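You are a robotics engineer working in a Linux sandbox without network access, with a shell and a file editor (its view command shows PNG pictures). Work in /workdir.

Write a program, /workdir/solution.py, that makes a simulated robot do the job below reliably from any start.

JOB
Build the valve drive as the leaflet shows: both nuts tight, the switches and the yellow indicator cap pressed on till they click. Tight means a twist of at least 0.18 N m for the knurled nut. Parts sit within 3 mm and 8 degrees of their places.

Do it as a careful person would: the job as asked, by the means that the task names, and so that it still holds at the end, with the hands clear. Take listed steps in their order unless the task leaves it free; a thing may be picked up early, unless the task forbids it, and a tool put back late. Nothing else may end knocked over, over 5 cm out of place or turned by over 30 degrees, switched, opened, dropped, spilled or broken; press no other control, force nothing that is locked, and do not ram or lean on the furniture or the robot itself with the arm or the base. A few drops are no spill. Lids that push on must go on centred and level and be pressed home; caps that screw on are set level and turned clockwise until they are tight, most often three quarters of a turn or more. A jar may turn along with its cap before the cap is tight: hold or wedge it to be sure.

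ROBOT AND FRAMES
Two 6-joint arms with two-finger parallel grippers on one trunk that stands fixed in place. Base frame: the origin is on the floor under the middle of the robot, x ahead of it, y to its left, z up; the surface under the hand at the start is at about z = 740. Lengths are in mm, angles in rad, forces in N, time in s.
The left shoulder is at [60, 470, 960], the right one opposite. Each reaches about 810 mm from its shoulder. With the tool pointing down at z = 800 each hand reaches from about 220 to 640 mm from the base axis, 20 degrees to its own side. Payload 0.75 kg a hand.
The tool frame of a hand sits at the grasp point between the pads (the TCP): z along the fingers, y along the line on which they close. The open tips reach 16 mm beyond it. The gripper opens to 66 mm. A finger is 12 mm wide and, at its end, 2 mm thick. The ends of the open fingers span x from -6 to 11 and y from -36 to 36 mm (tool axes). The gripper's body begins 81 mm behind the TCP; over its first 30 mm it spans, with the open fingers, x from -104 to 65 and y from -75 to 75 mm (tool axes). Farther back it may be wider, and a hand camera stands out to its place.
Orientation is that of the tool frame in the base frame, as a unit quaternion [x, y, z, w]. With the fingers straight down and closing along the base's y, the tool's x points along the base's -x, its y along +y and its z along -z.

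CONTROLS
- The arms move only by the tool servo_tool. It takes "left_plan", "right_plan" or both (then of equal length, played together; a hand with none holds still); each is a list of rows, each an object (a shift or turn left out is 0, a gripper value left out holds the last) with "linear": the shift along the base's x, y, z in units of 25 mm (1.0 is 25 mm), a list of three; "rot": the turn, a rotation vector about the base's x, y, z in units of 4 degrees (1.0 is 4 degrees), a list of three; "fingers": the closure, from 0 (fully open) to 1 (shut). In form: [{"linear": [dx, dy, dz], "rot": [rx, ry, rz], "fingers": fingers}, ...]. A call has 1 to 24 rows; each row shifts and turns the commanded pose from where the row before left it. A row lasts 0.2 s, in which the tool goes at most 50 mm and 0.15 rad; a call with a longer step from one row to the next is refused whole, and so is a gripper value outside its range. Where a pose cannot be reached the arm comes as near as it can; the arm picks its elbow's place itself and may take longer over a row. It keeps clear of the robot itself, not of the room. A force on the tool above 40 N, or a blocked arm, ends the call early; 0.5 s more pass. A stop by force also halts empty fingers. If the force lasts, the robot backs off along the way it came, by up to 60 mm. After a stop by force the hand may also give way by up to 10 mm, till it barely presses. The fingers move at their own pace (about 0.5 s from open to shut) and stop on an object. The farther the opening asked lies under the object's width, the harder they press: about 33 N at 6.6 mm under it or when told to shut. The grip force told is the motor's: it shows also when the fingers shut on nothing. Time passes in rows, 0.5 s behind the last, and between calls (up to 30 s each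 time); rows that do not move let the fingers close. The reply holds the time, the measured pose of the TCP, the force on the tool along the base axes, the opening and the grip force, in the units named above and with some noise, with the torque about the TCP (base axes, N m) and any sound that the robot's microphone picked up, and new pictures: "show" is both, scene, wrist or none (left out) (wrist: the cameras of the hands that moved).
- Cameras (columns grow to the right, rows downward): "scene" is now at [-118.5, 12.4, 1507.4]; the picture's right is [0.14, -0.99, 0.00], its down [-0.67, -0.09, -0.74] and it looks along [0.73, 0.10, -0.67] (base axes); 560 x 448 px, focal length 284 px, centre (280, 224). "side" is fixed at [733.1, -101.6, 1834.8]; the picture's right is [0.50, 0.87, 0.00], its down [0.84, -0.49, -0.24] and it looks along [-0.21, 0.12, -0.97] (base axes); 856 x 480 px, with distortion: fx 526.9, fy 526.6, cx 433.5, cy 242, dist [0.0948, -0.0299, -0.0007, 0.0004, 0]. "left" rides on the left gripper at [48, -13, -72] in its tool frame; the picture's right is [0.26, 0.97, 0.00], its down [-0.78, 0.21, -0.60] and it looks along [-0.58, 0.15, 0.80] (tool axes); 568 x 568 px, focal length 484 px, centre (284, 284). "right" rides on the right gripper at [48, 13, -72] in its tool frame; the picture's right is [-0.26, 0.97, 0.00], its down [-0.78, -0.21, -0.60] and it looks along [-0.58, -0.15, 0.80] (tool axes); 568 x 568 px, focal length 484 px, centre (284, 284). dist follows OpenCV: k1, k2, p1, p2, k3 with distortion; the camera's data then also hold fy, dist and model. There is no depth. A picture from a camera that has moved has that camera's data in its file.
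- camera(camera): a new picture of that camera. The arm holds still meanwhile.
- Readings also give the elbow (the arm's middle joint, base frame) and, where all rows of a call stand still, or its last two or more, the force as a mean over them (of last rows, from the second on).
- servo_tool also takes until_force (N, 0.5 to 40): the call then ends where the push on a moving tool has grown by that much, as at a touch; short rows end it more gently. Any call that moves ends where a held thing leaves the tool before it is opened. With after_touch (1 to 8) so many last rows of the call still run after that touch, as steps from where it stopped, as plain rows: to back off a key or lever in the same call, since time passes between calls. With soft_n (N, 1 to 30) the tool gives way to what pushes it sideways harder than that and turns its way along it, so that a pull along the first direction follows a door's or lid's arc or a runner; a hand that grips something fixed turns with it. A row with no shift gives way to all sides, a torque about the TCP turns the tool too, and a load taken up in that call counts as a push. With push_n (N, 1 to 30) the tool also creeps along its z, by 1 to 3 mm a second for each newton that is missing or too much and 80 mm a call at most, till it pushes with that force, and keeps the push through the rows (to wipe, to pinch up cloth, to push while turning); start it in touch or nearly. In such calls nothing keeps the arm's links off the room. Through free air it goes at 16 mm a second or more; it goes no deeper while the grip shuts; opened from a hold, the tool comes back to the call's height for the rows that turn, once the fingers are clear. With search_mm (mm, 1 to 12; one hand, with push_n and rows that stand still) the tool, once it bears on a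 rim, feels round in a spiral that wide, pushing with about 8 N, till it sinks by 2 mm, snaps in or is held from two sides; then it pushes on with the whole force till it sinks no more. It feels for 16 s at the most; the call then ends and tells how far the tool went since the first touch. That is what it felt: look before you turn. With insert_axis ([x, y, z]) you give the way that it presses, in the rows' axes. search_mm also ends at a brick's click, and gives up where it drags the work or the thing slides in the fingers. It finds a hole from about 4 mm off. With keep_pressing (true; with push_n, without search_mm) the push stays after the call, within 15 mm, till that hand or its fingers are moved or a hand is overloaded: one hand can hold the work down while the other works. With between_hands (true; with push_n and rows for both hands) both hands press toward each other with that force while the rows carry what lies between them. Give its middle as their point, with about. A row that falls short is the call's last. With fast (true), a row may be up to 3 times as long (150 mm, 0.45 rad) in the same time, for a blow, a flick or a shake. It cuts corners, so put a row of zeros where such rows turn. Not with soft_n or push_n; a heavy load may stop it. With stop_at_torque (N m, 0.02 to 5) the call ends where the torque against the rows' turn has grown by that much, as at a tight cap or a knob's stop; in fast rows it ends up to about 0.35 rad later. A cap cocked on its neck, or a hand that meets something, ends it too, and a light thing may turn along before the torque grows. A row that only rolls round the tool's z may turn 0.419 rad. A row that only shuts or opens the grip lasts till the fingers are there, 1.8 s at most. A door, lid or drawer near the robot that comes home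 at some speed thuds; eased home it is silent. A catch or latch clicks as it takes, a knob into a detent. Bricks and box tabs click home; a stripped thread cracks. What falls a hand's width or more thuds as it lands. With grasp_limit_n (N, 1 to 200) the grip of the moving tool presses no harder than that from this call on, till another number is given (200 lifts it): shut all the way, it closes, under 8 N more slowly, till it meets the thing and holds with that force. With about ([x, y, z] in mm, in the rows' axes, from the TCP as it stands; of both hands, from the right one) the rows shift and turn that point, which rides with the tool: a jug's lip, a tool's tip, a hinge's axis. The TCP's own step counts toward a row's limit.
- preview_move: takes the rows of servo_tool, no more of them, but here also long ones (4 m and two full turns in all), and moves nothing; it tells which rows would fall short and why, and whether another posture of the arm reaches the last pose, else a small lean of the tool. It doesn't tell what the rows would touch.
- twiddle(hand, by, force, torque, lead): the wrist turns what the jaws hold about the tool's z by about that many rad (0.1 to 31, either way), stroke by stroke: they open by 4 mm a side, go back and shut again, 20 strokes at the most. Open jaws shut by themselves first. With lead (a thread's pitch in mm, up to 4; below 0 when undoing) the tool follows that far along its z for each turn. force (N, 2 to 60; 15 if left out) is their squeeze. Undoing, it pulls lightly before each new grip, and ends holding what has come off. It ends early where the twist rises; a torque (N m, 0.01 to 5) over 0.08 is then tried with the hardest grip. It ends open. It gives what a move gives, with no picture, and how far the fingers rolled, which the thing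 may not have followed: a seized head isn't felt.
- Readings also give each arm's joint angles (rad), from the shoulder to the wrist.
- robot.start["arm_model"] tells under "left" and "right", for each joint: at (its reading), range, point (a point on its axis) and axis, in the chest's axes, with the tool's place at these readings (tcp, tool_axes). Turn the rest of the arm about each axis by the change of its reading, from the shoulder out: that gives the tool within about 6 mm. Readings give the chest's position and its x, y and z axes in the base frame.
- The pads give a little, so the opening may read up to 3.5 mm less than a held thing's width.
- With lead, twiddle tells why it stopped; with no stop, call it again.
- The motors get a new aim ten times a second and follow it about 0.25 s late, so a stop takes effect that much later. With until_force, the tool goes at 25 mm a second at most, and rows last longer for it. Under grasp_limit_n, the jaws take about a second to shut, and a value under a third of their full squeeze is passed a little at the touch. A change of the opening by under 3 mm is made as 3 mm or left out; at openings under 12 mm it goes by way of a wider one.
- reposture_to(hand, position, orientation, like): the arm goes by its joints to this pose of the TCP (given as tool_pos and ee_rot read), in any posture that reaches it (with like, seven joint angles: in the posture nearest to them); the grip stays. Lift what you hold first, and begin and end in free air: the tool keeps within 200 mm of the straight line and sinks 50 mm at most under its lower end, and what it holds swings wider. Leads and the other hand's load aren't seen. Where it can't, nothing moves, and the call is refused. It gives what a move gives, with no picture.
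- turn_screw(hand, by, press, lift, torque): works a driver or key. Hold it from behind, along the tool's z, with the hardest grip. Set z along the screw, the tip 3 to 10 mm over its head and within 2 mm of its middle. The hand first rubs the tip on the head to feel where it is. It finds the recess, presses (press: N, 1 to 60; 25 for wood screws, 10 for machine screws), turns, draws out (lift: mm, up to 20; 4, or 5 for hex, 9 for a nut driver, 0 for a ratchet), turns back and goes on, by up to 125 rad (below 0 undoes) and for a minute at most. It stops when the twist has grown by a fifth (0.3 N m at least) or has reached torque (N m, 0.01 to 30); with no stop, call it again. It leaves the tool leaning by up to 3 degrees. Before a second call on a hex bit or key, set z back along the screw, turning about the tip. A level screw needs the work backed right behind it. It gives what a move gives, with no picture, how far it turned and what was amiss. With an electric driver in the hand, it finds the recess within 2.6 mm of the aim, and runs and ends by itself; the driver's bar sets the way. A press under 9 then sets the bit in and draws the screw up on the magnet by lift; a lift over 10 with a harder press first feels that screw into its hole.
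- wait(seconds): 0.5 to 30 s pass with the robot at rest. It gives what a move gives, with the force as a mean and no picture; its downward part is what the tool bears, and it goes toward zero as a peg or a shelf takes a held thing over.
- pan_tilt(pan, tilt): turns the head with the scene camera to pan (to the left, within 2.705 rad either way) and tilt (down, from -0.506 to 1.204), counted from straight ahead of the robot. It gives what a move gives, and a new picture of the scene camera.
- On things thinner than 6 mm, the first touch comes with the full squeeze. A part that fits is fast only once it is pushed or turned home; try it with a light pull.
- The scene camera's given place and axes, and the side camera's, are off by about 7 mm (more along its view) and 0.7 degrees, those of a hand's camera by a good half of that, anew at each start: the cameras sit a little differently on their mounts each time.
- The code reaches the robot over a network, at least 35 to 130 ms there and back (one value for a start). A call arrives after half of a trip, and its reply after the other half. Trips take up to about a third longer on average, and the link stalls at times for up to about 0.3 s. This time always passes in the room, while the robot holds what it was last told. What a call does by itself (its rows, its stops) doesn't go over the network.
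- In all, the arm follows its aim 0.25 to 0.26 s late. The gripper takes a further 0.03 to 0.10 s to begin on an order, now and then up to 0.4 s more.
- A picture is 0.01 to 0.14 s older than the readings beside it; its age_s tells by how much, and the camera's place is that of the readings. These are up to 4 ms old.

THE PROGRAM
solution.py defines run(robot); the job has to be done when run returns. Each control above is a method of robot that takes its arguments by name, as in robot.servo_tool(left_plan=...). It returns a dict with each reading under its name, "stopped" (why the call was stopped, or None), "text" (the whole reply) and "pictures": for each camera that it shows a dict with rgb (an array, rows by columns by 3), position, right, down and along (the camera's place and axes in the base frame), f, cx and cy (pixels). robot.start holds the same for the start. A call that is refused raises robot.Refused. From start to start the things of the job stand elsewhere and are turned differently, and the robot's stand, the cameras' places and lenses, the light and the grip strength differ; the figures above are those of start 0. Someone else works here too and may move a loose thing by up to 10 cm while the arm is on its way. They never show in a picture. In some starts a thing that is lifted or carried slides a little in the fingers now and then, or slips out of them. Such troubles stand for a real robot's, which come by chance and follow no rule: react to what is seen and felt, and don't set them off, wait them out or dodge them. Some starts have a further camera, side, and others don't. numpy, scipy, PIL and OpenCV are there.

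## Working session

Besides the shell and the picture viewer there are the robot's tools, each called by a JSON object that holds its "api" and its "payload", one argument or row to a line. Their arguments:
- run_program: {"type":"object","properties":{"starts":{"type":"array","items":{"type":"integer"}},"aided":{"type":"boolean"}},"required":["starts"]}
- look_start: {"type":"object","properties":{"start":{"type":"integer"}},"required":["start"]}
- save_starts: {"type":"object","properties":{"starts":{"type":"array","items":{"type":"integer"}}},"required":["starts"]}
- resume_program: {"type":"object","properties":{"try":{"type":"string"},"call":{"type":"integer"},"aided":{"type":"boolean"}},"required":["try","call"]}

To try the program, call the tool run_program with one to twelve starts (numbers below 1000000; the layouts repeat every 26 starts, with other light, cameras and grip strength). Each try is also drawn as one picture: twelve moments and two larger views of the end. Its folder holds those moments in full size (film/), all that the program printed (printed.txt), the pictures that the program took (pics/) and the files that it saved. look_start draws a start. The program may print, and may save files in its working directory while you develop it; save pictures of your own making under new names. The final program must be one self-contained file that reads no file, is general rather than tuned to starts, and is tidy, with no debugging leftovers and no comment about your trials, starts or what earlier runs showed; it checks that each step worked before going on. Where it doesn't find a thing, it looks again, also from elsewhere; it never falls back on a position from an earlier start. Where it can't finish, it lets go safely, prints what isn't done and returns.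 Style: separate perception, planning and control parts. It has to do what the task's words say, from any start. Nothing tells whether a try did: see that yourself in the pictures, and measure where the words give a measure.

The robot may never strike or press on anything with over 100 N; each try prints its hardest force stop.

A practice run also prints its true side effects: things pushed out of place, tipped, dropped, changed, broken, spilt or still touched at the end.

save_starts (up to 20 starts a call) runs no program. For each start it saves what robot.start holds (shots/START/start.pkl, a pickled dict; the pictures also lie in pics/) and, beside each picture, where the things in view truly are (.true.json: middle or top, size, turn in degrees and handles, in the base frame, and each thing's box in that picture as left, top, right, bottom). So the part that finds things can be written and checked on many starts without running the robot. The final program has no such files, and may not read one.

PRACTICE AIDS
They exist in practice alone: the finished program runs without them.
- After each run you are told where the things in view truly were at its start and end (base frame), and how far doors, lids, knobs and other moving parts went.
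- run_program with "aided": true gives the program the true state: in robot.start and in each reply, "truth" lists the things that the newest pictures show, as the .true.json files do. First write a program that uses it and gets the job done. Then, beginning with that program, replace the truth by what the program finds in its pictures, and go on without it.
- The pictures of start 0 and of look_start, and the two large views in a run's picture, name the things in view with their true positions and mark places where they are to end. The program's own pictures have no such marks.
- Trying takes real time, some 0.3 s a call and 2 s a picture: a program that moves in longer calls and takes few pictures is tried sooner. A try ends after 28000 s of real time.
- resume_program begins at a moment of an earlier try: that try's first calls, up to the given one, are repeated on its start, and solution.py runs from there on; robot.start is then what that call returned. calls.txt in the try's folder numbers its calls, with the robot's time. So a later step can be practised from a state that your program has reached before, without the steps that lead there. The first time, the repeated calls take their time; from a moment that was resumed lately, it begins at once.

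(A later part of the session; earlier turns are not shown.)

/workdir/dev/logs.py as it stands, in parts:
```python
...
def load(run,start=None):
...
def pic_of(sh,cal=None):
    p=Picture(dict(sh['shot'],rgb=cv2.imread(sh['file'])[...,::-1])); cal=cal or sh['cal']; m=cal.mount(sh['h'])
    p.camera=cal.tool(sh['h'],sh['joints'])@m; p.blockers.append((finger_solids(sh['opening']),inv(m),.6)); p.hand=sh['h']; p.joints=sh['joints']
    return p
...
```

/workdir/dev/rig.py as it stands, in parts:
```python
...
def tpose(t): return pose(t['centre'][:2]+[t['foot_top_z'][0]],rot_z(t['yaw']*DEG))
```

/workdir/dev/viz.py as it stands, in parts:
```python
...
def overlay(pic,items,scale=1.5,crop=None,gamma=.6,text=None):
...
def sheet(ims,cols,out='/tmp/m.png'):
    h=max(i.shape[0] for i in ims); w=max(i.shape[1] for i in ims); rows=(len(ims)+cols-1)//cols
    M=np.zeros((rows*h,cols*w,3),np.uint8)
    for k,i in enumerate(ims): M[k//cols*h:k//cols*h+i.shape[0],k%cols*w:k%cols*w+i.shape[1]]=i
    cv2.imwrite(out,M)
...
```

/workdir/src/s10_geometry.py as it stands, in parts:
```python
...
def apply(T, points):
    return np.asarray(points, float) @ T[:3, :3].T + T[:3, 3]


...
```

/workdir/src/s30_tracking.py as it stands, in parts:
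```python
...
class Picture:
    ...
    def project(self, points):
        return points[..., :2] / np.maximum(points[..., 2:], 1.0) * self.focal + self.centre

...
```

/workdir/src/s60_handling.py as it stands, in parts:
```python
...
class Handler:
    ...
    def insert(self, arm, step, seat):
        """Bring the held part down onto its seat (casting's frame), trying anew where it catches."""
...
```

```bash
cd /workdir; cat src/s60_handling.py dev/rig.py dev/trial.py dev/logs.py dev/viz.py tools/calls.py tools/plan_test.py
```

```text
from s55_eyes import *  # LINK

# =====================================================================================
# Control: picking parts up, setting them down and guiding them onto their seats
# =====================================================================================

HOVER = 5.0              # between a held part and the top of its guide


def log(*a):  # LINK
    pass  # LINK


class Handler:
    def __init__(self, eyes):
        self.eyes, self.planner = eyes, eyes.planner
        self.room, self.calibration = eyes.room, eyes.calibration

    def on_casting(self, arm):
        """Pose of the held part in the casting's frame."""
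        return inv(self.calibration.casting()) @ arm.tool @ arm.in_hand

    def pick(self, part, transfer):
        """Look at the part from behind the grasp, grip it and lift it."""
        arm, width = self.eyes.use(transfer.hand), transfer.width
        opening = min(width + 2 * PICK_GAP, FULL_OPENING)
        for _ in range(3):
            planned = part.pose @ transfer.grasp
            arm.travel(*self.planner.lookout(arm.hand, planned, opening))
            before = part.middle
            if not self.eyes.inspect(arm, part):
                raise Missing(part.kind, before)
            tool = part.pose @ transfer.grasp
            if not self.planner.can_grip(arm.hand, tool, width, PICK_GAP, part):
                raise Setback("the %s cannot be gripped as planned" % part.kind.name)
            log("look", gap(tool, planned) * [1, 1, 1, 57, 57, 57], part.quality)  # LINK
            if norm(gap(tool, planned)[:3]) < 9:
                break
        arm.move(backed_off(tool, 30), opening=opening)
        if not (arm.move(tool, 12) and arm.settle(tool, side=1.3, height=1.0, turn=1.5 * DEG, tries=2)):
            if arm.stopped or norm(apply(arm.tool, TIP) - apply(tool, TIP)) > 2.5:
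                arm.move(backed_off(tool))
                raise Setback("the fingers did not get round the %s" % part.kind.name)
        in_hand = inv(arm.tool) @ part.pose
        log("at grasp", gap(arm.tool, tool) * [1, 1, 1, 57, 57, 57])  # LINK
        arm.grip(0)
        log("closed", arm.opening, width, gap(arm.tool, tool) * [1, 1, 1, 57, 57, 57])  # LINK
        if not width - 4 < arm.opening < width + 2:
            arm.grip(opening)
            arm.move(backed_off(tool))
            raise Setback("the grip on the %s was %.1f mm wide" % (part.kind.name, arm.opening))
        arm.held, arm.width = part, width
        arm.in_hand = arm.gripped = centred(in_hand, inv(transfer.grasp))
        arm.move(shifted(arm.tool, self.lift_for(part) * Z), 12, learn=0.3)
        self.confirm_hold(arm, self.eyes.snap(arm))

    def lift_for(self, part):
        """How far a part has to go straight up to be free."""
        T = inv(self.calibration.casting()) @ part.pose
        on_casting = (np.abs(T[:2, 3]) < [115, 38]).all()
        return max(SHAFT_TOP + HOVER - T[2, 3], 12) if on_casting else 28.0

    def confirm_hold(self, arm, picture):
        part = arm.held
        if arm.opening < arm.width - 5 or not self.eyes.check_hold(arm, picture):
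            self.lose(arm)
            raise Missing(part.kind, part.middle)
        log("in hand", gap(arm.in_hand, arm.gripped) * [1, 1, 1, 57, 57, 57], arm.opening)  # LINK

    def lose(self, arm):
        self.room.parts.remove(arm.held)
        arm.held = None

    def release(self, arm, finger_gap):
        """Open the fingers and go back to where the part can be seen."""
        part, opening = arm.held, min(arm.width + 2 * finger_gap, FULL_OPENING)
        part.pose = arm.tool @ arm.in_hand
        arm.grip(opening)
        arm.held = None
        T, wide = self.planner.lookout(arm.hand, arm.tool, opening)
        arm.move(T, 14)
        if wide > opening:
            arm.grip(wide)

    def set_down(self, arm, goal):
        """Stand the held part on the bench or a tray."""
        part = arm.held
        arm.travel(shifted(goal, 22 * Z) @ inv(arm.in_hand))
        self.confirm_hold(arm, self.eyes.snap(arm))
        tool = goal @ inv(arm.in_hand)
        arm.move(shifted(tool, 5 * Z), 10)
        for depth in (1.5, 4.0, 6.5):
            arm.move(shifted(tool, -depth * Z), 4, learn=0)
            log("down", depth, gap(arm.tool, tool) * [1, 1, 1, 57, 57, 57])  # LINK
            if arm.stopped or (arm.tool @ arm.in_hand)[2, 3] > goal[2, 3] - depth + 1.5:
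                break
        self.release(arm, PICK_GAP)

    def aim(self, arm, step, seat, aside):
        """Hold the part just over its guide, going by a picture that shows both."""
        def hover(height):
            return self.calibration.casting() @ shifted(seat, aside + (height - seat[2, 3]) * Z) @ inv(arm.in_hand)
        height = step.entries[0] + HOVER
        if norm(gap(hover(height), arm.tool)[:2]) > 12:
            arm.travel(hover(height + 25))
            self.look_down(arm)
        arm.move(hover(height + 1), 10)
        self.look_down(arm)
        ok = arm.settle(hover(height), arm.in_hand[:3, 3], side=0.9, height=2.5, turn=0.9 * DEG, tries=3)
        log("aim", ok, gap(self.on_casting(arm), seat) * [1, 1, 1, 57, 57, 57])  # LINK

    def look_down(self, arm):
        picture = self.eyes.snap(arm)
        self.confirm_hold(arm, picture)
        before = self.on_casting(arm)  # LINK
        ok = self.eyes.learn_casting(picture)
        log("casting", ok, gap(self.on_casting(arm), before) * [1, 1, 1, 57, 57, 57])  # LINK

    def lower(self, arm, seat, height, stride=6.0):
        """Lower the held part along its guide; by how much it stays above the height."""
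        goal = self.calibration.casting() @ shifted(seat, (height - seat[2, 3]) * Z) @ inv(arm.in_hand)
        arm.move(goal, stride, learn=0)
        log("lower", height - seat[2, 3], gap(self.on_casting(arm), seat) * [1, 1, 1, 57, 57, 57], arm.force, arm.stopped)  # LINK
        return self.on_casting(arm)[2, 3] - height

    def insert(self, arm, step, seat):
        """Bring the held part down onto its seat (casting's frame), trying anew where it catches."""
        for attempt in range(7):
            aside = 0.9 * (attempt > 1) * rot_z(2.4 * attempt) @ X
            self.aim(arm, step, seat, aside)
            heights = [max(entry - 7, seat[2, 3] - 2) for entry in step.entries]
            if all(self.lower(arm, shifted(seat, aside), height, 4) < 3.5 for height in heights):
                if self.lower(arm, seat, seat[2, 3] - 2, 8) < 4:
                    return
            self.lower(arm, seat, step.entries[0] + HOVER + 6, 10)
        raise Setback("the %s does not go onto its seat" % step.kind.name)
import sys,pickle,time,glob,os,importlib,traceback; sys.path.insert(0,'/workdir/src'); sys.path.insert(0,'/workdir/dev')
_last=sorted(os.path.basename(f)[:-3] for f in glob.glob('/workdir/src/s*.py'))[-1]
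exec('from %s import *'%_last)
np.set_printoptions(precision=1,suppress=True,linewidth=200)
class Spy:
    "robot wrapper: keeps the newest truth, and a log of calls"
    def __init__(s,robot):
        s.r=robot; s.start=robot.start; s.Refused=robot.Refused; s.truth={}; s.last=None; s.n=0; s.t=0; s.now=None; s.note(robot.start)
        s.calls=[]; s.shots=[]; s.notes=[]; s.tag=''; s.arms={}
    def note(s,r):
        s.t=r.get('time_s',s.t)
        if r.get('truth'):
            s.now=r['truth']
            for t in r['truth']:
                k=t['name']; L=s.truth.setdefault(k,[])
                two=k in('spacer sleeve','switch cam','knurled nut','limit switch')
                d=[np.linalg.norm(np.subtract(t['centre'],o['centre'])) for o in L]
                if d and (not two or min(d)<5 or len(L)==2): L[int(np.argmin(d))]=t
                else: L.append(t)
    def __getattr__(s,k):
        f=getattr(s.r,k)
        def g(**kw):
            r=f(**kw); s.n+=1; s.note(r); s.last=r
            fr=sys._getframe(1); st=[]
            while fr and len(st)<9: st.append(fr.f_code.co_name); fr=fr.f_back
            s.calls.append(dict(n=s.n,name=k,stack=st,tag=s.tag,kw=kw,r={a:b for a,b in r.items() if a not in('pictures',)},
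                cmd={h:a.command.copy() for h,a in s.arms.items()},sag={h:a.bias.copy() for h,a in s.arms.items()},
                state=next(iter(s.arms.values())).calibration.state.copy() if s.arms else None))
            return r
        return g
    def watch(s,arms):
        s.arms=arms
        for a in arms.values():
            def pic(a=a,f=a.picture):
                p=f(); sh={k:v for k,v in s.last['pictures'][a.hand].items() if k!='rgb'}
                fr=sys._getframe(1); st=[]
                while fr and len(st)<7: st.append(fr.f_code.co_name); fr=fr.f_back
                room=a.room
                s.shots.append(dict(h=a.hand,tag=s.tag,stack=st,n=s.n,shot=sh,joints=a.joints,opening=a.opening,truth=s.last.get('truth'),cal=copy.deepcopy(a.calibration),
                    held=a.held.kind.name if a.held else None,in_hand=a.in_hand,parts=[(q.kind.name,q.pose) for q in room.parts],fitted=[STEPS.index(f) for f in room.fitted],
                    trays={k:t.pose for k,t in room.trays.items()},leaflet=room.leaflet.pose if room.leaflet else None))
                return p
            a.picture=pic
    def save(s,**more):
        pickle.dump(dict(calls=s.calls,shots=s.shots,truth=s.truth,notes=s.notes,**more),open('log.pkl','wb'))
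def tpose(t): return pose(t['centre'][:2]+[t['foot_top_z'][0]],rot_z(t['yaw']*DEG))
from rig import *
def setup(robot):
    robot=Spy(robot); room=Room(Calibration()); planner=Planner(room)
    arms={h:Arm(robot,h,planner) for h in HANDS}; robot.watch(arms); eyes=Eyes(robot,arms,planner)
    def log(*a): robot.notes.append('%d %.0fs '%(robot.n,robot.t)+' '.join('%.2f'%x if isinstance(x,float) else str(x) for x in a))
    for m in list(sys.modules.values()):
        if getattr(m,'__name__','')[:1]=='s' and m.__name__[1:3].isdigit(): m.log=log
    return robot,room,planner,arms,eyes,log
def restore(robot,run,fitted=None):
    "state at the end of an earlier try"
    D=pickle.load(open(glob.glob('/workdir/runs/%s*/log.pkl'%run)[0],'rb'))
    robot,room,planner,arms,eyes,log=setup(robot); cal=room.calibration; cal.__dict__.update(D['cal'].__dict__)
    by={k.name:k for k in KINDS}; room.casting_found=True; robot.n=D.get('n',len(D['calls']))
    room.trays={k:Thing(tray_body(k),T,quality=.8) for k,T in D['trays'].items()}; room.leaflet=Thing(leaflet_body(),D['leaflet'])
    room.parts=[Thing(by[n].body,T,by[n],.8) for n,T in D['parts']]
    for i in D.get('fitted',fitted):
        p=Thing(STEPS[i].kind.body,pose(),STEPS[i].kind); room.parts.append(p); room.fit(STEPS[i],p)
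    for h,a in arms.items():
        if 'arms' in D:
            s=D['arms'][h]; held=s.pop('held'); a.__dict__.update(s); a.held=None if held is None else room.parts[held]
        else: a.command=D['calls'][-1]['cmd'][h]; a.synced=True
    if 'greys' in D: eyes.greys=D['greys']
    return robot,room,planner,arms,eyes,log
def finish(robot,room,eyes=None,**more):
    arms={h:dict({k:v for k,v in a.__dict__.items() if k in('command','synced','bias','width','gripped','in_hand')},held=room.parts.index(a.held) if a.held in room.parts else None) for h,a in robot.arms.items()}
    if eyes: more['greys']=eyes.greys
    robot.save(cal=room.calibration,trays={k:t.pose for k,t in room.trays.items()},leaflet=room.leaflet.pose if room.leaflet else None,parts=[(q.kind.name,q.pose) for q in room.parts],
        fitted=[STEPS.index(s) for s in room.fitted],arms=arms,n=robot.n,**more)
    open('notes.txt','w').write('\n'.join(robot.notes)+'\n')
import sys,glob,json; sys.path.insert(0,'/workdir/dev')
from rig import *
from viz import *
BYNAME={k.name:k for k in KINDS}
NAMES={'drive motor':MOTOR,'small gear':GEARS[0],'medium gear':GEARS[1],'large gear':GEARS[2],'output wheel':WHEEL,'top plate':TOP_PLATE,'spacer sleeve':SLEEVE,'knurled nut':NUT,'limit switch':SWITCH,'indicator cap':CAP,'switch cam':CAMS[0]}
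def load(run,start=None):
    d=glob.glob('/workdir/runs/%03d_start%s'%(run,'*' if start is None else start))
    if start is None: return [load(run,int(x.split('start')[1])) for x in sorted(d) if os.path.exists(x+'/log.pkl')]
    d=d[0]; D=pickle.load(open(d+'/log.pkl','rb')); D['dir']=d; D['start']=start
    for h in HANDS:
        fs=sorted((f for f in glob.glob(d+'/pics/*_%s.png'%h) if not os.path.basename(f).startswith('000')),key=lambda f:int(os.path.basename(f).split('_')[0]))
        L=[sh for sh in D['shots'] if sh['h']==h]
        for sh,f in zip(L[::-1],fs[::-1]): sh['file']=f; sh['start']=start; sh['D']=D
    return D
def pic_of(sh,cal=None):
    p=Picture(dict(sh['shot'],rgb=cv2.imread(sh['file'])[...,::-1])); cal=cal or sh['cal']; m=cal.mount(sh['h'])
    p.camera=cal.tool(sh['h'],sh['joints'])@m; p.blockers.append((finger_solids(sh['opening']),inv(m),.6)); p.hand=sh['h']; p.joints=sh['joints']
    return p
def reading(c,h): return pose(c['r'][h+'_tool_pos'],Rotation.from_quat(c['r'][h+'_ee_rot']).as_matrix())
import sys; sys.path.insert(0,'/workdir/src')
from s30_tracking import *
def overlay(pic,items,scale=1.5,crop=None,gamma=.6,text=None):
    im=(255*(pic.rgb[...,::-1]/255.)**gamma).astype(np.uint8)
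    im=cv2.resize(im,None,fx=scale,fy=scale,interpolation=cv2.INTER_CUBIC)
    for it in items:
        body,T=it[:2]; col=it[2] if len(it)>2 else (0,0,255)
        px=visible_edges(pic,body,T)[2]
        for u in (px+.5)*scale-.5: cv2.circle(im,tuple(np.round(u*8).astype(int)),6,col,-1,cv2.LINE_AA,3)
    if crop is not None:
        x0,y0,x1,y1=[int(c*scale) for c in crop]; im=im[max(y0,0):y1,max(x0,0):x1].copy()
    if text: cv2.putText(im,text,(4,16),0,.5,(0,255,255),1,cv2.LINE_AA)
    return im
def sheet(ims,cols,out='/tmp/m.png'):
    h=max(i.shape[0] for i in ims); w=max(i.shape[1] for i in ims); rows=(len(ims)+cols-1)//cols
    M=np.zeros((rows*h,cols*w,3),np.uint8)
    for k,i in enumerate(ims): M[k//cols*h:k//cols*h+i.shape[0],k%cols*w:k%cols*w+i.shape[1]]=i
    cv2.imwrite(out,M)
def bundle(build,dims,free,views,prior_w=None,rounds=3,verbose=True):
    """views: dict(pic,T,exp,cov,arg). Adjusts dims[free] and all poses."""
    for rd in range(rounds):
        obs=[]; H=np.zeros((len(free),)*2); g=np.zeros(len(free)); cache={}
        def B(arg,k=None):
            if (arg,k) not in cache:
                d=dict(dims)
                if k: d[k]+=.01
                cache[arg,k]=build(d,arg)
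            return cache[arg,k]
        for v in views:
            b=B(v.get('arg')); f=refine(v['pic'],b,v['T'],v['exp'],v['cov'],(4,3) if rd else (6,4,3)); v['T']=T=f.pose; v['fit']=f
            idx,seen,px,n,w=visible_edges(v['pic'],b,T)
            if len(idx)<8: continue
            place,st=edge_candidates(v['pic'],px,n,4); sp=max(.8,2.2-.35*rd)
            sh=st*np.exp(-.5*(place/sp)**2); sh/=sh.sum(1,keepdims=True)+.15; W=w*sh.sum(1)/2; r=(sh*place).sum(1)/np.maximum(sh.sum(1),1e-9)
            J=edge_jacobian(v['pic'],seen,n,T[:3,3]); eye=inv(T)[:3,3]
            D=np.array([((v['pic'].project(apply(T,B(v.get('arg'),k).edges(eye)[0][idx]))-px)*n).sum(1)/.01 for k in free]).T
            P=np.linalg.inv(v['cov']); A=(J.T*W)@J+P; C=(J.T*W)@D; bp=J.T@(W*r)+P@gap(v['exp'],T)
            H+=(D.T*W)@D-C.T@np.linalg.solve(A,C); g+=D.T@(W*r)-C.T@np.linalg.solve(A,bp); obs.append((v,A,C,bp))
        H+=np.eye(len(free))*2; s=np.linalg.solve(H,g)
        for k,x in zip(free,s): dims[k]+=x
        for v,A,C,bp in obs: v['T']=nudged(v['T'],np.linalg.solve(A,bp-C@s))
        if verbose: print(rd,'agree %.3f'%np.mean([v['fit'].agreement for v in views]),'step %.2f'%np.abs(s).max())
    sd=np.sqrt(np.diag(np.linalg.inv(H)))
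    print(' '.join('%s=%.2f(%.2f)'%(k,dims[k],e) for k,e in zip(free,sd)))
def plot(x,Y,title='',w=640,h=220,lim=None,bars=None):
    Y=np.asarray(Y,float).reshape(len(x),-1); x=np.asarray(x,float); im=np.full((h,w,3),255,np.uint8); lo,hi=lim or (Y.min(),Y.max())
    U=((x-x.min())/max(np.ptp(x),1e-9)*(w-50)+40).astype(int); V=lambda y:np.clip((hi-y)/max(hi-lo,1e-9)*(h-30)+15,0,h).astype(int)
    for y in np.linspace(lo,hi,5): cv2.line(im,(40,int(V(y))),(w,int(V(y))),(200,200,200)); cv2.putText(im,'%.3g'%y,(0,int(V(y))+4),0,.4,(0,0,0))
    if bars is not None:
        for u,b in zip(U,bars): cv2.line(im,(int(u),h),(int(u),int(h-b)),(150,150,150),2)
    for k,c in zip(range(Y.shape[1]),[(0,0,255),(0,160,0),(255,0,0),(0,160,200),(200,0,200),(160,160,0)]):
        P=np.c_[U,V(Y[:,k])].astype(np.int32); cv2.polylines(im,[P],False,c,1,cv2.LINE_AA)
        for p in P: cv2.circle(im,tuple(map(int,p)),2,c,-1)
    cv2.putText(im,'%s  x %.4g..%.4g'%(title,x.min(),x.max()),(50,12),0,.45,(0,0,0)); return im
import sys; sys.path.insert(0,'/workdir/dev')
from logs import *
D=load(int(sys.argv[1]),int(sys.argv[2])); a,b=int(sys.argv[3]),int(sys.argv[4]); cal=Calibration(); prev={}
for c in D['calls']:
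    for h in HANDS:
        if h+'_plan' in c['kw'] or c['kw'].get('hand')==h:
            q=inverse(h,reading(c,h)); cal.state=c['state']; T=cal.tool(h,q); lead=inverse(h,c['cmd'][h])-q-lag_of(q)[0]
            if a<=c['n']<=b:
                print(c['n'],h[0],'%-8s'%[s for s in c['stack'] if s not in('play','follow','move','<genexpr>','g')][0][:8],len(c['kw'].get(h+'_plan',[])),'tip',apply(T,TIP),'dq',np.round((q-prev.get(h,q))*1e3).astype(int),'lead',np.round(lead*1e3).astype(int),'F',np.round(c['r'][h+'_force']).astype(int),c['r'][h+'_gripper_width'],(c['r']['stopped'] or '')[:70],c['r'].get('heard',''))
            prev[h]=q
    if c['name']=='camera' and a<=c['n']<=b: print(c['n'],'camera',c['stack'][3:5])
print(q.round(2))
import sys,time; sys.path.insert(0,'/workdir/src'); sys.path.insert(0,'/workdir/tools')
from s45_planning import *
import json,glob
def things(s):
    th={}
    for f in glob.glob(f'/workdir/shots/{s}/pics/*.true.json'):
        for t in json.load(open(f))['things']: th[(t['name'],tuple(t['centre']))]=t
    return list(th.values())
NAMES={'drive motor':MOTOR,'small gear':GEARS[0],'medium gear':GEARS[1],'large gear':GEARS[2],'output wheel':WHEEL,'top plate':TOP_PLATE,'spacer sleeve':SLEEVE,'knurled nut':NUT,'limit switch':SWITCH,'indicator cap':CAP}
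def room_of(s):
    cal=Calibration(); room=Room(cal); cams=list(CAMS); rng=np.random.default_rng(s)
    for t in things(s):
        if 'casting' in t['name']: cal.set_casting(pose(t['centre'],rot_z(t['yaw']*DEG))); room.casting_found=True; continue
        k=NAMES.get(t['name']) or cams.pop(); R=rot_z(t['yaw']*DEG)
        if k is SWITCH and t['tilt']>45: R=R@rot_x(np.pi/2)
        room.parts.append(Thing(k.body,pose(np.array(t['centre'])-R[:,2]*t['size'][2]/2,R),k))
    c=cal.casting()[:3,3]
    for side in HANDS: room.trays[side]=Thing(tray_body(side),pose([c[0],c[1]-SIDE[side]*280,740]))
    room.leaflet=Thing(leaflet_body(),pose([c[0]+175,c[1]+30,740]))
    return room
if __name__=='__main__':
  for s in map(int,sys.argv[1:] or range(26)):
    room=room_of(s); P=Planner(room); out=[]; t0=time.time()
    for step in STEPS:
        L=room.of_kind(step.kind)
        if not L: out.append('?'); continue
        part=L[0]; seat=room.calibration.casting()@step.seat; o=''
        for k in range(4):
            trays=room.trays
            if k==0:   # made-up trays may cut through parts
                part.pose=shifted(part.pose,Z*5*(room.floor(part.pose[:3,3])>742 and apply(part.pose,part.corners)[:,2].min()<743))
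            tr=P.transfer(part,seat)
            if tr is None: o+='X'; break
            T=tr.goal@tr.grasp; o+='%s%d'%(tr.hand[0].upper(),round(np.degrees(np.arcsin(np.clip(-T[2,0],-1,1))))); part.pose=tr.goal
            if tr.seated: break
        out.append(o); room.fit(step,part)
    print(s,'%.0fs'%(time.time()-t0),' '.join(out),flush=True)
```

```bash
cd /workdir; ls runs; python tools/calls.py 14 2 205 240 | cut -c1-200; python tools/calls.py 21 2 0 30 | cut -c1-200
```

```text
003_start0
004_start0
005_start0
006_start0
007_start0
007_start20
007_start3
008_start1
008_start2
009_start0
009_start1
009_start2
009_start3
009_start4
009_start5
009_start6
009_start7
010_start10
010_start13
010_start2
010_start4
010_start7
011_start0
011_start1
011_start2
012_start0
012_start1
013_start0
013_start1
013_start3
013_start5
013_start6
013_start8
014_start10
014_start2
014_start4
015_start2
016_start2
017_start2
018_start2
019_start2
020_start2
021_start2
022_start2
205 camera ['set_down', 'run']
206 r set_down 4 tip [294.2 203.8 752.2] dq [  0  29   0 -15 -23  25] lead [  0  25  -1  -2 -17   3] F [ 0 -1  2] 51.3  
207 r set_down 2 tip [295.  206.9 749.1] dq [ -3  12  -3  -4 -31  10] lead [ -3  28 -20  -5  -1   0] F [ -4 -14   4] 51.3  
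208 r set_down 1 tip [295.4 207.8 748.6] dq [ -1   5  -9   9   1 -11] lead [ -2  28 -13 -17  -1  11] F [ -5 -17   5] 51.3  
209 r grip     1 tip [296.  207.2 747.2] dq [-1  2  0 -3  0 -1] lead [ -1  26 -13 -14  -2  12] F [ 0 -4  2] 61.2  
210 r release  6 tip [289.  192.9 779.4] dq [   5 -136  163  -33  -20   39] lead [  1 -16   4   5  -8  -5] F [ 5 18 -7] 61.2  
211 r grip     1 tip [288.3 192.9 780.5] dq [  0  -5  10   1 -11  -1] lead [  2 -10  -6   5   3  -4] F [ 4 11 -6] 66.1  
212 r travel   24 tip [ 295.  -478.9  998.7] dq [-1328 -1416  1115   428  1007  -613] lead [-2 -1  3  1  1  0] F [7 1 2] 66.1  
213 l travel   18 tip [295.6 207.8 785.6] dq [  890   729   -52   -13  -653 -1194] lead [ -3  10  -8  -3  -1 -11] F [-4  5  3] 66.1  
214 camera ['inspect', 'pick']
215 l pick     3 tip [296.3 207.5 772.2] dq [ 17  55 -31 -42  14  41] lead [-3 12 -7 -2  6 -3] F [-4  5  1] 61.2  
216 l pick     4 tip [294.8 209.7 742.8] dq [  0  75  11  -8 -82   7] lead [-8 15  2  1  0 -3] F [ 2 -2  3] 61.2  
217 l grip     1 tip [294.6 210.  742.6] dq [-1  1  0  3  2 -2] lead [-7 14  3 -1 -2 -1] F [-3  2  5] 51.3  
218 l pick     5 tip [294.5 209.2 769.7] dq [ -1 -69 -11  11  86 -14] lead [ -7 -19  -2  -2  -3   1] F [ 1  0 -7] 51.3  
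219 camera ['pick', 'run']
220 l travel   24 tip [409.9 133.4 874.2] dq [-114  132 -665   52  473 2683] lead [ -4  17 -20   2  10   6] F [-8  7 -1] 51.3  
221 l travel   1 tip [410.  133.3 874.3] dq [ 0  0 -1  0  1  0] lead [ -4  17 -19   2   9   6] F [-8  6 -2] 51.3  
222 camera ['look_down', 'aim']
223 l aim      4 tip [410.8 129.6 854.9] dq [  3  23  29   3 -68   8] lead [ 0 14  4 -1 -1 -3] F [1 0 2] 51.3  
224 camera ['look_down', 'aim']
225 l settle   1 tip [410.8 130.8 849.6] dq [-1 10  2 -2 -4 -2] lead [ 2 12  5 -4 -3 -2] F [-1  1  0] 51.3  
226 l settle   1 tip [410.8 130.9 849.5] dq [ 1  1 -1 -3  1  2] lead [ 2 11  6 -2 -4 -6] F [0 1 1] 51.3  
227 l settle   1 tip [410.7 130.9 849.3] dq [ 0  0  1  0 -1  0] lead [ 2 11  5 -2 -3 -9] F [-1  1  1] 51.3  
228 l lower    3 tip [410.4 130.1 841. ] dq [  2  10  13   0 -27  -5] lead [ 0 14  5 -1 -3 -6] F [ 1 -1  2] 51.3  
229 l lower    4 tip [410.8 130.  824.7] dq [  0  25  14  -1 -40   2] lead [ 1 12  6  4 -2 -8] F [1 0 2] 51.3  
230 l lower    3 tip [410.9 130.2 813. ] dq [  0  18  10  -1 -29  -1] lead [ 1 16  8  5 -7 -7] F [1 0 4] 51.3  
231 l grip     1 tip [411.1 129.7 812.6] dq [ 0  0  2  2 -6 -3] lead [ 1 16  5  3 -2 -4] F [ 1 -2  3] 58.5  
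232 l release  6 tip [410.3 128.1 854.9] dq [  2 -62 -45   3 105  -5] lead [ -1 -13  -7  -1   3   1] F [ 1 -1 -5] 58.5  
233 l grip     1 tip [410.5 127.9 855.3] dq [ 0 -1  0  1 -1 -1] lead [ -1 -12  -7  -2   4   2] F [ 3 -2 -4] 66.1  
234 camera ['seen_on_casting', 'run']
235 l travel   12 tip [295.9 476.2 997. ] dq [ -786  -952   726    -8   218 -1509] lead [-19  -6   1  -1  10 -20] F [7 0 1] 66.1  
[-0.  -0.4  2.1 -0.   1.4 -0.1]
[ 1.2  0.7  1.1 -0.4  1.4  1.8]
```

```bash
cd /workdir; python tools/calls.py 21 2 230 275 | cut -c1-170; python tools/calls.py 22 2 230 262 | cut -c1-170
```

```text
236 r travel   16 tip [ 335.5 -162.3  793.5] dq [0 0 0 0 0 0] lead [-4 13 -4 -8  1 -6] F [-6 -8  2] 66.1  
237 camera ['inspect', 'pick']
238 r pick     2 tip [ 339.7 -168.2  785.6] dq [-11  -8  40 -12 -52   7] lead [ -4 -18  12  -4  -5  -2] F [ 8 11 -4] 21.7  
239 r pick     5 tip [ 339.4 -177.7  757. ] dq [ -9  38  40  -9 -73  14] lead [-5 15 11 -2 -9 -1] F [ 0 -1  3] 21.7  
240 r grip     1 tip [ 339.7 -177.9  756.8] dq [ 2 -2  4 -5 -5  2] lead [-7 16  7  3 -4 -3] F [5 7 6] 11.4  
241 r pick     5 tip [ 339.8 -177.4  784.4] dq [ -1 -62  10   5  41 -21] lead [ -2 -13   4   1  11  -1] F [ 6  9 -6] 11.4  
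242 camera ['pick', 'run']
243 r travel   23 tip [431.  125.  873.4] dq [   78   200  -709   120  -566 -2269] lead [  1  29 -22   4   2  -7] F [ -5 -11   1] 11.0  
244 camera ['look_down', 'aim']
245 r aim      5 tip [430.1 124.9 847. ] dq [ -1  29  28  -9 -50  11] lead [  1  23   6   0 -11   0] F [-1 -1  3] 11.0  
246 camera ['look_down', 'aim']
247 r lower    4 tip [431.2 125.  840.2] dq [ -3   3  19   3 -31   4] lead [-2 29  0  3 -5 -2] F [2 4 5] 11.0  
248 r lower    2 tip [430.5 126.4 837.4] dq [  3   3   5  -7 -13   1] lead [  1  29 -17   3   1  -4] F [-4 -6  3] 11.0  
249 r lower    2 tip [430.1 126.5 835.1] dq [-1  5 -4  6  2  1] lead [  1  28 -10   1   0   0] F [-3 -4  3] 11.0  
250 r run      8 tip [431.3 128.9 833.5] dq [ -1   4   4  -2 -23   7] lead [  2  24 -14   3  23  -7] F [-3 -5 13] 11.0  
251 r run      8 tip [431.6 129.1 833. ] dq [ 1  1  0 -5 -3  8] lead [  1  23 -14   8  26 -14] F [ -7 -11  18] 11.0  
252 r run      8 tip [432.2 129.3 832.7] dq [  0  -3   9  -6 -13   9] lead [  1  26 -24  14  39 -24] F [ -8 -12  23] 11.0  
253 r run      8 tip [432.8 130.  832.6] dq [ 0  1  1 -4 -6  4] lead [  1  24 -24  17  45 -28] F [ 0 -1  6] 11.0 stopped in row 6 (right hand): the force on the tool pass
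254 r grip     1 tip [432.6 130.7 833. ] dq [  0  -3   7   2 -11  -7] lead [-1  5 -8 -1 10  5] F [1 4 1] 18.2  
255 r release  5 tip [421.8 121.  867.1] dq [   8 -111   98    0   20   -1] lead [  0 -20  -3   6  11   0] F [ 8 15 -3] 18.2  
256 r grip     1 tip [421.3 121.2 866.8] dq [ 0  2 -3  6  3 -1] lead [  0 -21   0   0   8   1] F [10 18 -2] 65.7  
257 camera ['seen_on_casting', 'run']
258 r sync     0 tip [420.5 119.4 866.1] dq [ 0 -2  2  0  6  0] lead [  0 -20  -1   0   2   1] F [-2 -2 -2] 65.7  
259 r travel   24 tip [ 368.9 -443.1 1001.2] dq [ -962 -1107  1073   205   526  2282] lead [ 3 -2  3  0  5  8] F [8 1 1] 65.7  
260 r travel   7 tip [ 295.1 -479.1  996.1] dq [-156 -181  178   36   94  387] lead [-1 -6  6 -2  1  3] F [8 0 2] 65.7  
261 l travel   20 tip [ 408.5 -110.1  792. ] dq [0 0 0 0 0 0] lead [ -8 -20  68  15 -48 -19] F [-8 12  4] 66.1  
262 camera ['inspect', 'pick']
263 l pick     4 tip [ 416.1 -108.2  778.4] dq [ -7  29  -8 -15 -29  25] lead [ -4 -12  64  -4 -33   5] F [ 1 -2  3] 36.1  
264 l pick     4 tip [ 419.9 -114.   750. ] dq [  1  87 -76  -5 -11   8] lead [  3  -9  46   0 -34  -1] F [-8 13  3] 36.1  
265 l settle   3 tip [ 416.4 -113.6  751.2] dq [  4   0 -11  -5  29   5] lead [ -1 -33  45   4 -25  -5] F [-2  4 -3] 36.1  
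266 l settle   1 tip [ 418.7 -115.3  756.8] dq [ -2   0 -18   1  13  -3] lead [ -4 -30  52   3 -35  -1] F [-1  2 -1] 36.1  
267 l pick     4 tip [ 412.3 -102.7  790.6] dq [  -2 -139  167    8  -41   -8] lead [ -5 -34  37   5 -24  -4] F [ 10 -14  -5] 36.1  
268 l travel   1 tip [ 413.1 -102.3  790.9] dq [-1 -2  3  0 -4  6] lead [ -4 -34  36  -5 -22  -3] F [ 6 -8 -5] 66.1  
269 camera ['inspect', 'pick']
270 l pick     3 tip [ 417.4 -107.6  779.7] dq [  0  41 -37  -1 -17   4] lead [ -3  -7  37   7 -30  -9] F [-4  7  2] 36.1  
271 l pick     4 tip [ 419.  -116.8  751.5] dq [  4  88 -75  10 -22  -8] lead [  0  -4  30  -5 -18   0] F [-8 13  3] 36.1  
272 l settle   2 tip [ 418.1 -113.3  752.1] dq [ -2   3 -20  -6  46   2] lead [ -5  -7  39  -1 -22  -2] F [-9 14  2] 36.1  
273 l settle   1 tip [ 420.3 -115.6  755.6] dq [  0   5 -21  -7  10  10] lead [ -4 -12  52   2 -34  -6] F [-9 14  2] 36.1  
274 l pick     5 tip [ 415.2 -103.3  790.6] dq [  -5 -135  154   14  -31  -14] lead [ -1 -40  47  -4 -30   1] F [  9 -15  -5] 36.1  
275 l travel   1 tip [ 416.3 -102.7  791.4] dq [  0  -4   6 -10  -7   8] lead [  4 -38  44  -3 -26  -2] F [  8 -12  -4] 66.1  
[ 1.2  0.7  1.1 -0.4  1.4  1.8]
236 r travel   16 tip [ 335.9 -162.7  793.6] dq [0 0 0 0 0 0] lead [-5 16 -9 -4  5 -2] F [-6 -9  2] 66.1  
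237 camera ['inspect', 'pick']
238 r pick     2 tip [ 339.9 -168.   786.8] dq [ -9   0  25 -12 -34  13] lead [ -2 -17  12  -5  -6   3] F [ 8 11 -4] 21.7  
239 r pick     5 tip [ 339.1 -177.2  758.4] dq [ -9  33  46  -7 -79  14] lead [-3 20  6 -6 -3  7] F [1 1 3] 21.7  
240 r settle   1 tip [ 338.9 -177.9  757.4] dq [-1  3 -2  1  2  0] lead [-1 17  8 -7 -7  7] F [ 0 -2  3] 21.7  
241 r grip     1 tip [ 339.  -178.   757.4] dq [0 0 0 0 0 0] lead [-1 17  8 -7 -7  7] F [0 2 5] 11.0  
242 r pick     5 tip [ 338.7 -177.   785.5] dq [  1 -61   8   3  45 -14] lead [ -2 -13   5   2   8  -5] F [ 5  7 -5] 11.0  
243 camera ['pick', 'run']
244 r travel   22 tip [429.7 126.4 871.1] dq [   89   221  -745    80  -544 -2215] lead [-2 20 -7  3 -9 -9] F [ -9 -16   1] 11.0  
245 camera ['look_down', 'aim']
246 r aim      5 tip [429.5 125.2 847.1] dq [ -2  13  55 -13 -67  16] lead [ -6  24   3   2 -13   0] F [1 1 4] 11.0  
247 camera ['look_down', 'aim']
248 r settle   1 tip [429.4 126.  843.8] dq [ -2   1  10   6 -18  -4] lead [-5 19 -3  3 -4  5] F [3 5 1] 11.0  
249 r settle   2 tip [430.3 126.5 843.9] dq [  0  -1   5  -7 -10  13] lead [ -4  18 -16   4   2  -7] F [4 7 1] 11.0  
250 r lower    4 tip [430.  126.8 841. ] dq [ 0  5 -1  2 -3 -2] lead [ -4  28 -13   4  -6  -4] F [ -7 -12   2] 11.0  
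251 r lower    4 tip [432.  127.3 838.8] dq [ -1  -1  15 -11 -26   5] lead [ -2  33 -11   7  12  -2] F [4 9 8] 11.0  
252 r lower    4 tip [432.3 127.4 838.6] dq [  0   8 -17   2  15  -1] lead [-2 29 -3  8 -1  0] F [3 8 8] 11.0  
253 r grip     1 tip [431.2 127.2 835.1] dq [ 0  4  2  5 -1 -1] lead [-2 25 -5  4  0  0] F [ 0 -1  3] 18.2  
254 r release  6 tip [421.6 118.4 875.9] dq [   8 -112   79    3   37   -2] lead [  0 -15   6   4  -2   1] F [10 18 -2] 18.2  
255 r grip     1 tip [420.7 117.8 875.6] dq [ 0 -4  8  5 -3 -2] lead [  1 -11  -3  -1   1   3] F [10 18 -3] 65.7  
256 camera ['seen_on_casting', 'run']
257 r travel   24 tip [ 367.6 -442.7 1003.5] dq [ -967 -1121  1130   230   454  2243] lead [-1  1  0  1  3  9] F [8 1 1] 65.7  
258 r travel   7 tip [ 296.  -479.7  996.4] dq [-164 -178  181   42   79  377] lead [ 1 -6  7 -2 -1  5] F [4 0 0] 65.7  
259 l travel   13 tip [429.8 123.9 879.5] dq [0 0 0 0 0 0] lead [-1 10 -4 -1  1  3] F [-8  7  0] 39.9  
260 camera ['run', '<module>']
261 l run      5 tip [430.3 126.6 848.3] dq [ -3  32  53  -7 -81   4] lead [-4 16  8 -4 -5  4] F [ 0 -1  3] 14.1  
262 l settle   1 tip [430.5 126.6 846.4] dq [ 0  3  1  0 -4  0] lead [-2 18  4 -3 -3  5] F [ 0 -1  4] 14.1  
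[ 0.8  0.7  1.3 -0.   1.2 -0.2]
```

```bash
cd /workdir; cut -c1-150 runs/014_start4/notes.txt | head -70; cat runs/014_start4/printed.txt | tail -8 | cut -c1-200; python tools/calls.py 14 10 28 60 | cut -c1-220 | tail -12
```

```text
42 57s [('switch', np.float64(0.88)), ('green cam', np.float64(0.91)), ('indicator cap', np.float64(0.79)), ('nut', np.float64(0.85)), ('orange cam', 
42 57s == motor left True lean 24 [ 0.  10.3 23.4]
44 62s look [-2.4 -1.3 -6.  -0.2  0.7 10.8] 0.96
48 66s at grasp [ 1.  -0.3 -0.7  0.1  0.1 -0.2]
49 67s closed 26.40 28 [ 1.  -0.3 -0.8  0.1  0.1 -0.2]
51 69s in hand [ 0.8  0.8 -2.2  0.4 -0.3 -0.1] 26.40
54 79s in hand [ 0.6  0.8 -2.2  0.4 -0.6 -0.1] 26.40
54 79s casting True [-0.5  0.8 -0.2  0.2  0.1  0. ]
56 81s in hand [ 0.6  0.8 -2.3  0.3 -0.6 -0.1] 26.40
56 81s casting True [-0.1  0.1 -0.   0.   0.   0. ]
59 83s aim False [-1.7 -0.6  7.6 -0.1 -0.1 -0. ]
60 84s lower -2.00 [ 1.4 -1.7  3.  -0.5 -0.2 -0.2] [-7.   6.9  5.7] None
61 86s lower 16.00 [-2.1 -0.3 10.2  0.3  0.3 -0.3] [ 1.1 -3.2 -6.4] None
63 87s in hand [ 0.6  0.8 -2.3  0.3 -0.6 -0.1] 26.40
63 87s casting True [ 0.  -0.  -0.1 -0.  -0.   0. ]
66 90s aim False [-1.5 -0.7  6.4 -0.5  0.   0. ]
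67 91s lower -2.00 [-0.3 -1.4  2.3 -0.4 -0.3 -0.3] [-9.3 10.8  6.1] None
68 93s lower 16.00 [-1.3  0.9  8.2  0.6  0.3  0.1] [ 0.6 -4.3 -7.5] None
70 94s in hand [ 0.6  0.8 -2.3  0.2 -0.6 -0. ] 26.40
70 94s casting True [ 0.  -0.2 -0.  -0.   0.   0.1]
73 97s aim False [ 0.7 -0.3  8.7 -0.2 -0.1  0.1]
74 98s lower -2.00 [ 2.7 -1.   3.3 -0.6 -0.4  0.2] [-9.2 12.3  4.3] None
75 100s lower 16.00 [-0.3  0.7  9.3  0.3  0.1 -0. ] [ 10.5 -18.5  -8. ] None
77 101s in hand [ 0.6  0.8 -2.3  0.2 -0.6  0. ] 26.40
77 101s casting True [ 0.  -0.2 -0.1 -0.   0.   0. ]
80 104s aim False [ 0.1 -0.1  8.6 -0.2 -0.  -0.1]
81 105s lower -2.00 [ 0.4 -0.9  2.4 -0.4 -0.3  0.2] [-7.8  6.3  4.5] None
82 107s lower 16.00 [-0.2  0.9  9.3 -0.   0.3  0.4] [ 3.7 -8.  -8.2] None
84 108s in hand [ 0.6  0.8 -2.3  0.2 -0.6  0. ] 26.40
84 108s casting True [ 0.1 -0.2  0.  -0.  -0.   0. ]
87 111s aim False [ 1.   0.4  9.8 -0.  -0.3  0. ]
88 113s lower -2.00 [ 0.4 -1.1  2.2 -0.5  0.  -0.3] [-0.8  2.   5.4] None
89 114s lower 16.00 [-0.2  0.4 10.4 -0.1  0.3 -0.1] [ 4.4 -7.  -7.3] None
91 116s in hand [ 0.6  0.8 -2.3  0.2 -0.6  0. ] 26.40
91 116s casting True [ 0.1 -0.1  0.  -0.  -0.   0. ]
94 118s aim False [ 1.5  0.3  4.9  0.  -0.   0. ]
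95 120s lower -2.00 [ 0.2  0.1  2.5 -0.2 -0.1 -0.1] [-8.1 10.8  5.5] None
96 121s lower 16.00 [ 0.3  0.3 12.   0.2  0.2 -0.1] [ 6.1 -9.2 -5.6] None
98 122s in hand [ 0.6  0.8 -2.3  0.2 -0.5  0.1] 26.40
98 122s casting True [-0.  -0.1 -0.  -0.   0.   0. ]
101 125s aim False [-2.1  0.5  6.2 -0.3 -0.  -0.2]
102 127s lower -2.00 [-0.9 -0.8  2.3 -0.1 -0.3 -0.3] [-9.2 11.2  5.2] None
103 128s lower 16.00 [-2.7  1.3  7.1  0.5  0.2 -0. ] [ 3.2 -6.3 -8.2] None
103 128s SETBACK the motor does not go onto its seat
  File "solution.py", line 16, in run
    H.insert(arm,step,seat); T=H.on_casting(arm); H.release(arm,RELEASE_GAP)
    ~~~~~~~~^^^^^^^^^^^^^^^
  File "/workdir/src/s60_handling.py", line 136, in insert
    raise Setback("the %s does not go onto its seat" % step.kind.name)
s50_arm.Setback: the motor does not go onto its seat

[]
45 r travel   7 tip [ 539.4 -256.1  935.3] dq [-360  250 -416   -6   43   -5] lead [ 7 15 -7 -2  3  5] F [-14  -6  -3] 66.0  
46 camera ['view', 'scan']
47 r travel   11 tip [ 295.  -479.   999.8] dq [ -454 -1100  1252    -3  -216   -78] lead [-2 -5  9  1 -8  1] F [7 0 2] 66.0  
48 l travel   11 tip [609.8 455.3 785.8] dq [   69  1257 -1039   -58  -218  1096] lead [ 2 16 -7 -5 -3  7] F [-12  -1   1] 66.0  
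49 camera ['inspect', 'pick']
50 l pick     4 tip [611.6 450.7 776.4] dq [ 13  23 -10 -16  -9 204] lead [  0  18 -10   0   2   3] F [-13   1   2] 37.1  
51 l pick     4 tip [611.5 451.  746.7] dq [ -1  51   5   0 -55   7] lead [-4 19  2  4  2 -3] F [0 0 3] 37.1  
52 l grip     1 tip [611.3 451.1 746.5] dq [ 0  2 -4  0  4  0] lead [-4 16  5  4 -2 -3] F [-8  0  4] 26.4  
53 l pick     5 tip [611.2 452.3 772.1] dq [ -4 -44  -6   7  50  -9] lead [  0 -12 -11  -2  10   1] F [ 5  0 -6] 26.4  
54 camera ['pick', 'run']
55 l travel   24 tip [597.  413.7 869.3] dq [  67 -166  -23   19  189 -204] lead [  587   234  -208    89   -64 -1675] F [8 0 2] 0.0 stopped in row 5 (left hand): the held thing left the tool; the comman 
[ 0.1  0.7  1.1 -0.   1.4  1.1]
```

```bash
cd /workdir; cat > /tmp/mot.py <<'EOF'
import sys; sys.path.insert(0,'/workdir/dev')
from logs import *
ims=[]
for run,s in ((14,4),(14,10),(14,2)):
    D=load(run,s)
    t=[t for t in D['calls'][0]['r'].get('truth',[]) if t['name']=='drive motor']
    for sh in D['shots']:
        if 'inspect' in sh['stack']:
            p=pic_of(sh); T=[T for n,T in sh['parts'] if n=='motor'][0]
            tt=[t for t in (sh['truth'] or []) if t['name']=='drive motor']
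            if tt: T=tpose(tt[0]); print(tt[0])
            Tc=inv(p.camera)@T; c=p.project(apply(Tc,[0,0,14]))
            cr=(c[0]-75,c[1]-75,c[0]+75,c[1]+75)
            ims+=[overlay(p,[],4,cr),overlay(p,[(MOTOR.body,Tc)],4,cr)]
            break
sheet(ims[:4],2)
EOF
python /tmp/mot.py; sed -n 1,77p tools/fit_parts.py | cut -c1-220
```

```text
{'name': 'drive motor', 'centre': [633.0, 415.0, 754.0], 'size': [28.0, 28.0, 29.0], 'yaw': -20.0, 'tilt': 0, 'foot_top_z': [740.0, 769.0]}
{'name': 'drive motor', 'centre': [606.0, 453.0, 754.0], 'size': [28.0, 28.0, 29.0], 'yaw': -12.0, 'tilt': 0, 'foot_top_z': [740.0, 769.0]}
{'name': 'drive motor', 'centre': [431.0, 496.0, 759.0], 'size': [28.0, 28.0, 29.0], 'yaw': -103.0, 'tilt': 0, 'foot_top_z': [745.0, 774.0]}
import sys; sys.path.insert(0,'/workdir/dev')
from data import *
def teeth(b,n,z,d,w=1.0):
    for k in range(n):
        R=rot_z(2*np.pi*k/n); r=n/2
        def at(rad,half): return R@[rad,half,z]
        b.line(at(r+d['add'],-d['tipw']),at(r+d['add'],d['tipw']),1,w*.7)
        for s in(-1,1): b.line(at(r-.6,s*d['footw']*(r-.6)/r),at(r+.8,s*d['midw']),1,w)
    return b
def motor(d,a):
    b=Body().cylinder(0,0,d['r'],0,d['hb'],.5).cylinder(0,0,5.5,d['hb'],d['h'],0)
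    b.circle(0,0,d['hb'],d['rt'],40).circle(0,0,d['b0'],d['rb'],40).circle(0,0,d['b1'],d['rb'],40).circle(0,0,d['h']+.2,d['rd'],10)
    return teeth(b,12,d['h'],d)
def gear(d,n):
    b=Body().cylinder(0,0,n/2-1.3,0,d['t'],0).cylinder(0,0,6,d['t'],d['h'],0).circle(0,0,d['h'],d['bore'],20,2)
    return teeth(b,n,d['t'],d)
def wheel(d,a):
    b=Body().cylinder(0,0,22.7,d['top']-6,d['top'],0).cylinder(0,0,d['r'],d['top'],d['h']-1.5,2).circle(0,0,d['h'],d['rt'],20).circle(0,0,d['top'],d['r'],20)
    return teeth(b,48,d['top'],d)
def sleeve(d,a):
    return Body().cylinder(0,0,d['r'],0,d['h'],2).circle(0,0,d['h'],d['rt'],32).circle(0,0,d['h'],d['rc'],24,.7).circle(0,0,d['hc'],d['bore'],24).circle(0,0,0,d['r'],32)
def nut(d,a):
    return Body().cylinder(0,0,d['r'],0,d['h'],.5).circle(0,0,d['h'],d['rt'],48).circle(0,0,d['h'],d['rc'],24).circle(0,0,0.3,d['rb'],48,.5)
def cap(d,a):
    b=Body().cylinder(0,0,d['r'],0,d['hs']).circle(0,0,d['h'],d['rt'],40,.5).circle(0,0,d['hs'],d['r'],40,.7).circle(0,0,0,d['r'],40)
    return b.rectangle((-d['sx'],d['sx']),(-d['sy'],d['sy']),d['h']+.1,(14,3))
def cam(d,a):
    b=Body().cylinder(0,0,d['r'],0,d['h']).cylinder(0,d['ny'],d['nr'],0,d['h'])
    for z,w in((d['h'],1),(0,.7)): b.circle(0,0,z,d['r'],40,w,(115*DEG,425*DEG)).circle(0,d['ny'],z,d['nr'],14,w,(-5*DEG,185*DEG))
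    return b.circle(0,0,d['h'],d['rc'],24,.5).circle(0,0,d['hc'],d['bore'],24)
def switch(d,a):
    X_,Y_=(-d['x'],d['x']),(-d['y'],d['y'])
    b=Body().box(X_,Y_,(0,d['h'])).box((-d['bx'],d['bx']),(-d['by'],d['by']),(d['h'],d['bh']))
    for z,w in((0,1),(d['seam'],.5),(d['h'],1)): b.rectangle(X_,Y_,z,(14,6),w)
    for x,y in itertools.product(X_,Y_): b.line((x,y,0),(x,y,d['h']),9)
    for z in(d['h'],d['bh']): b.rectangle((-d['bx'],d['bx']),(-d['by'],d['by']),z,(6,4))
    for s in(-1,1): b.circle(s*d['hx'],0,0,d['hr'],10,.3)
    return b
def plate(d,a):
    X_,Y_=(-d['x'],d['x']),(-d['y'],d['y']); t=d['t']
    b=Body().box(X_,Y_,(0,t)).rectangle(X_,Y_,t,(60,16)).rectangle(X_,Y_,0,(60,16),.5)
    for x,r in zip(POST_X+PIN_X+(BUSH_X,),[d['rp']]*2+[d['rg']]*3+[d['rs']]): b.circle(x,0,t,r,20,1.5)
    for x,y in itertools.product((d['px0'],d['px1']),(-d['py'],d['py'])): b.cylinder(x,y,d['pr'],t,d['ph'],.7).circle(x,y,t,d['pr'],8,.5)
    return b.rectangle((d['lx0'],d['lx1']),(d['ly0'],d['ly1']),t+.1,(24,5))
T_=dict(add=1.,tipw=.35,footw=1.,midw=.45)
K={'motor':(motor,dict(r=14,hb=20,h=29,rt=13.5,b0=10,b1=17,rb=14.05,rd=1.5,**T_),'r hb rt b0 b1 rb rd add'),
'gear':(gear,dict(t=5.5,h=15,bore=2.8,**T_),'t bore add tipw footw midw'),
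'wheel':(wheel,dict(top=27,r=5,h=69,rt=4,**T_),'top r rt'),
'sleeve':(sleeve,dict(r=9,h=52,rt=8.8,rc=5.3,hc=51,bore=4.3),'r rt rc hc bore'),
'nut':(nut,dict(r=13,h=14,rt=12.5,rc=4.7,rb=13),'r rt rc rb'),
'cap':(cap,dict(r=13,h=15,hs=13.5,rt=11.5,sx=10,sy=1.4),'r hs rt sx sy'),
'cam':(cam,dict(r=11.5,h=9,ny=11,nr=4.5,rc=6.3,hc=8,bore=5.3),'r ny nr rc hc bore'),
'switch':(switch,dict(x=14,y=6,h=17,seam=10,bx=4,by=3,bh=19,hx=9,hr=1.8),'x y h seam bx by bh hx hr'),
'plate':(plate,dict(x=110,y=26,t=5,rp=4.4,rg=3,rs=5.6,px0=4,px1=22,py=17,pr=1.5,ph=12,lx0=-85,lx1=-25,ly0=-22,ly1=-13),'x y t rp rg rs px0 px1 py pr lx0 lx1 ly0 ly1')}
if __name__=='__main__':
  S=load010(); rng=np.random.default_rng(0); ims=[]
  for kind in sys.argv[1:]:
    build,dims,free=K[kind]; views=[]
    for sh in S:
        if kind not in sh['tag'].split() and not sh['tag'].endswith(':'+kind) or (kind=='switch' and 'cam' in sh['tag']): continue
        p=pic_of(sh); t=target(sh,p)
        if t is None or (t['tilt']>20 and kind!='switch'): continue
        arg={'small':30,'mediu':36,'large':42}.get(t['name'][:5]); b=build(dims,arg); fits=[]
        h=t['size'][2]; Rs=[rot_z(t['yaw']*DEG+a) for a in((0,np.pi) if kind in('plate',) else(0,np.pi/2,np.pi,-np.pi/2) if kind in('cam','cap') else(0,))]
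        if kind=='switch' and t['tilt']>45: Rs=[rot_z(t['yaw']*DEG+a*np.pi/2)@rot_x(np.pi/2) for a in range(4)]
        for R in Rs:
            tl=max(1.2,t['tilt'] if kind!='switch' else 0)*DEG*.8
            T=pose(np.array(t['centre'])-R[:,2]*h/2,R); yw={'motor':12,'gear':5,'wheel':3,'sleeve':.1,'nut':.1}.get(kind,5)*DEG
            exp=inv(p.camera)@T; cov=spread_of([4,4,2.5],[tl,tl,yw],p.camera[:3,:3].T)
            f=locate(p,b,exp,cov,rng); fits.append((f.agreement,f,exp,cov,round(wrap(heading(R[:,0])-t['yaw']*DEG)/DEG)))
        ag,f,exp,cov,dy=max(fits,key=lambda x:x[0]); print('%.2f/%d'%(ag,dy),end=' ')
        if ag>.4: views.append(dict(pic=p,T=f.pose,exp=exp,cov=cov,arg=arg,h=h))
    print(); print(kind,end=' '); bundle(build,dims,free.split(),views,rounds=5,verbose=False); print('  agree',np.round([v['fit'].agreement for v in views],2).mean())
    for v in views[1::max(1,len(views)//3)][:3]:
        c=apply(v['T'],[0,0,v['h']/2]); u=v['pic'].project(c); r={'plate':110,'wheel':40,'sleeve':30}.get(kind,24)*484/c[2]; r=min(r,284); u=np.clip(u,r,568-r)
        ims.append(cv2.resize(overlay(v['pic'],[(build(dims,v['arg']),v['T'])],150/r,(u[0]-r,u[1]-r,u[0]+r,u[1]+r)),(300,300)))
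  sheet(ims,6 if len(ims)>9 else 3)
```

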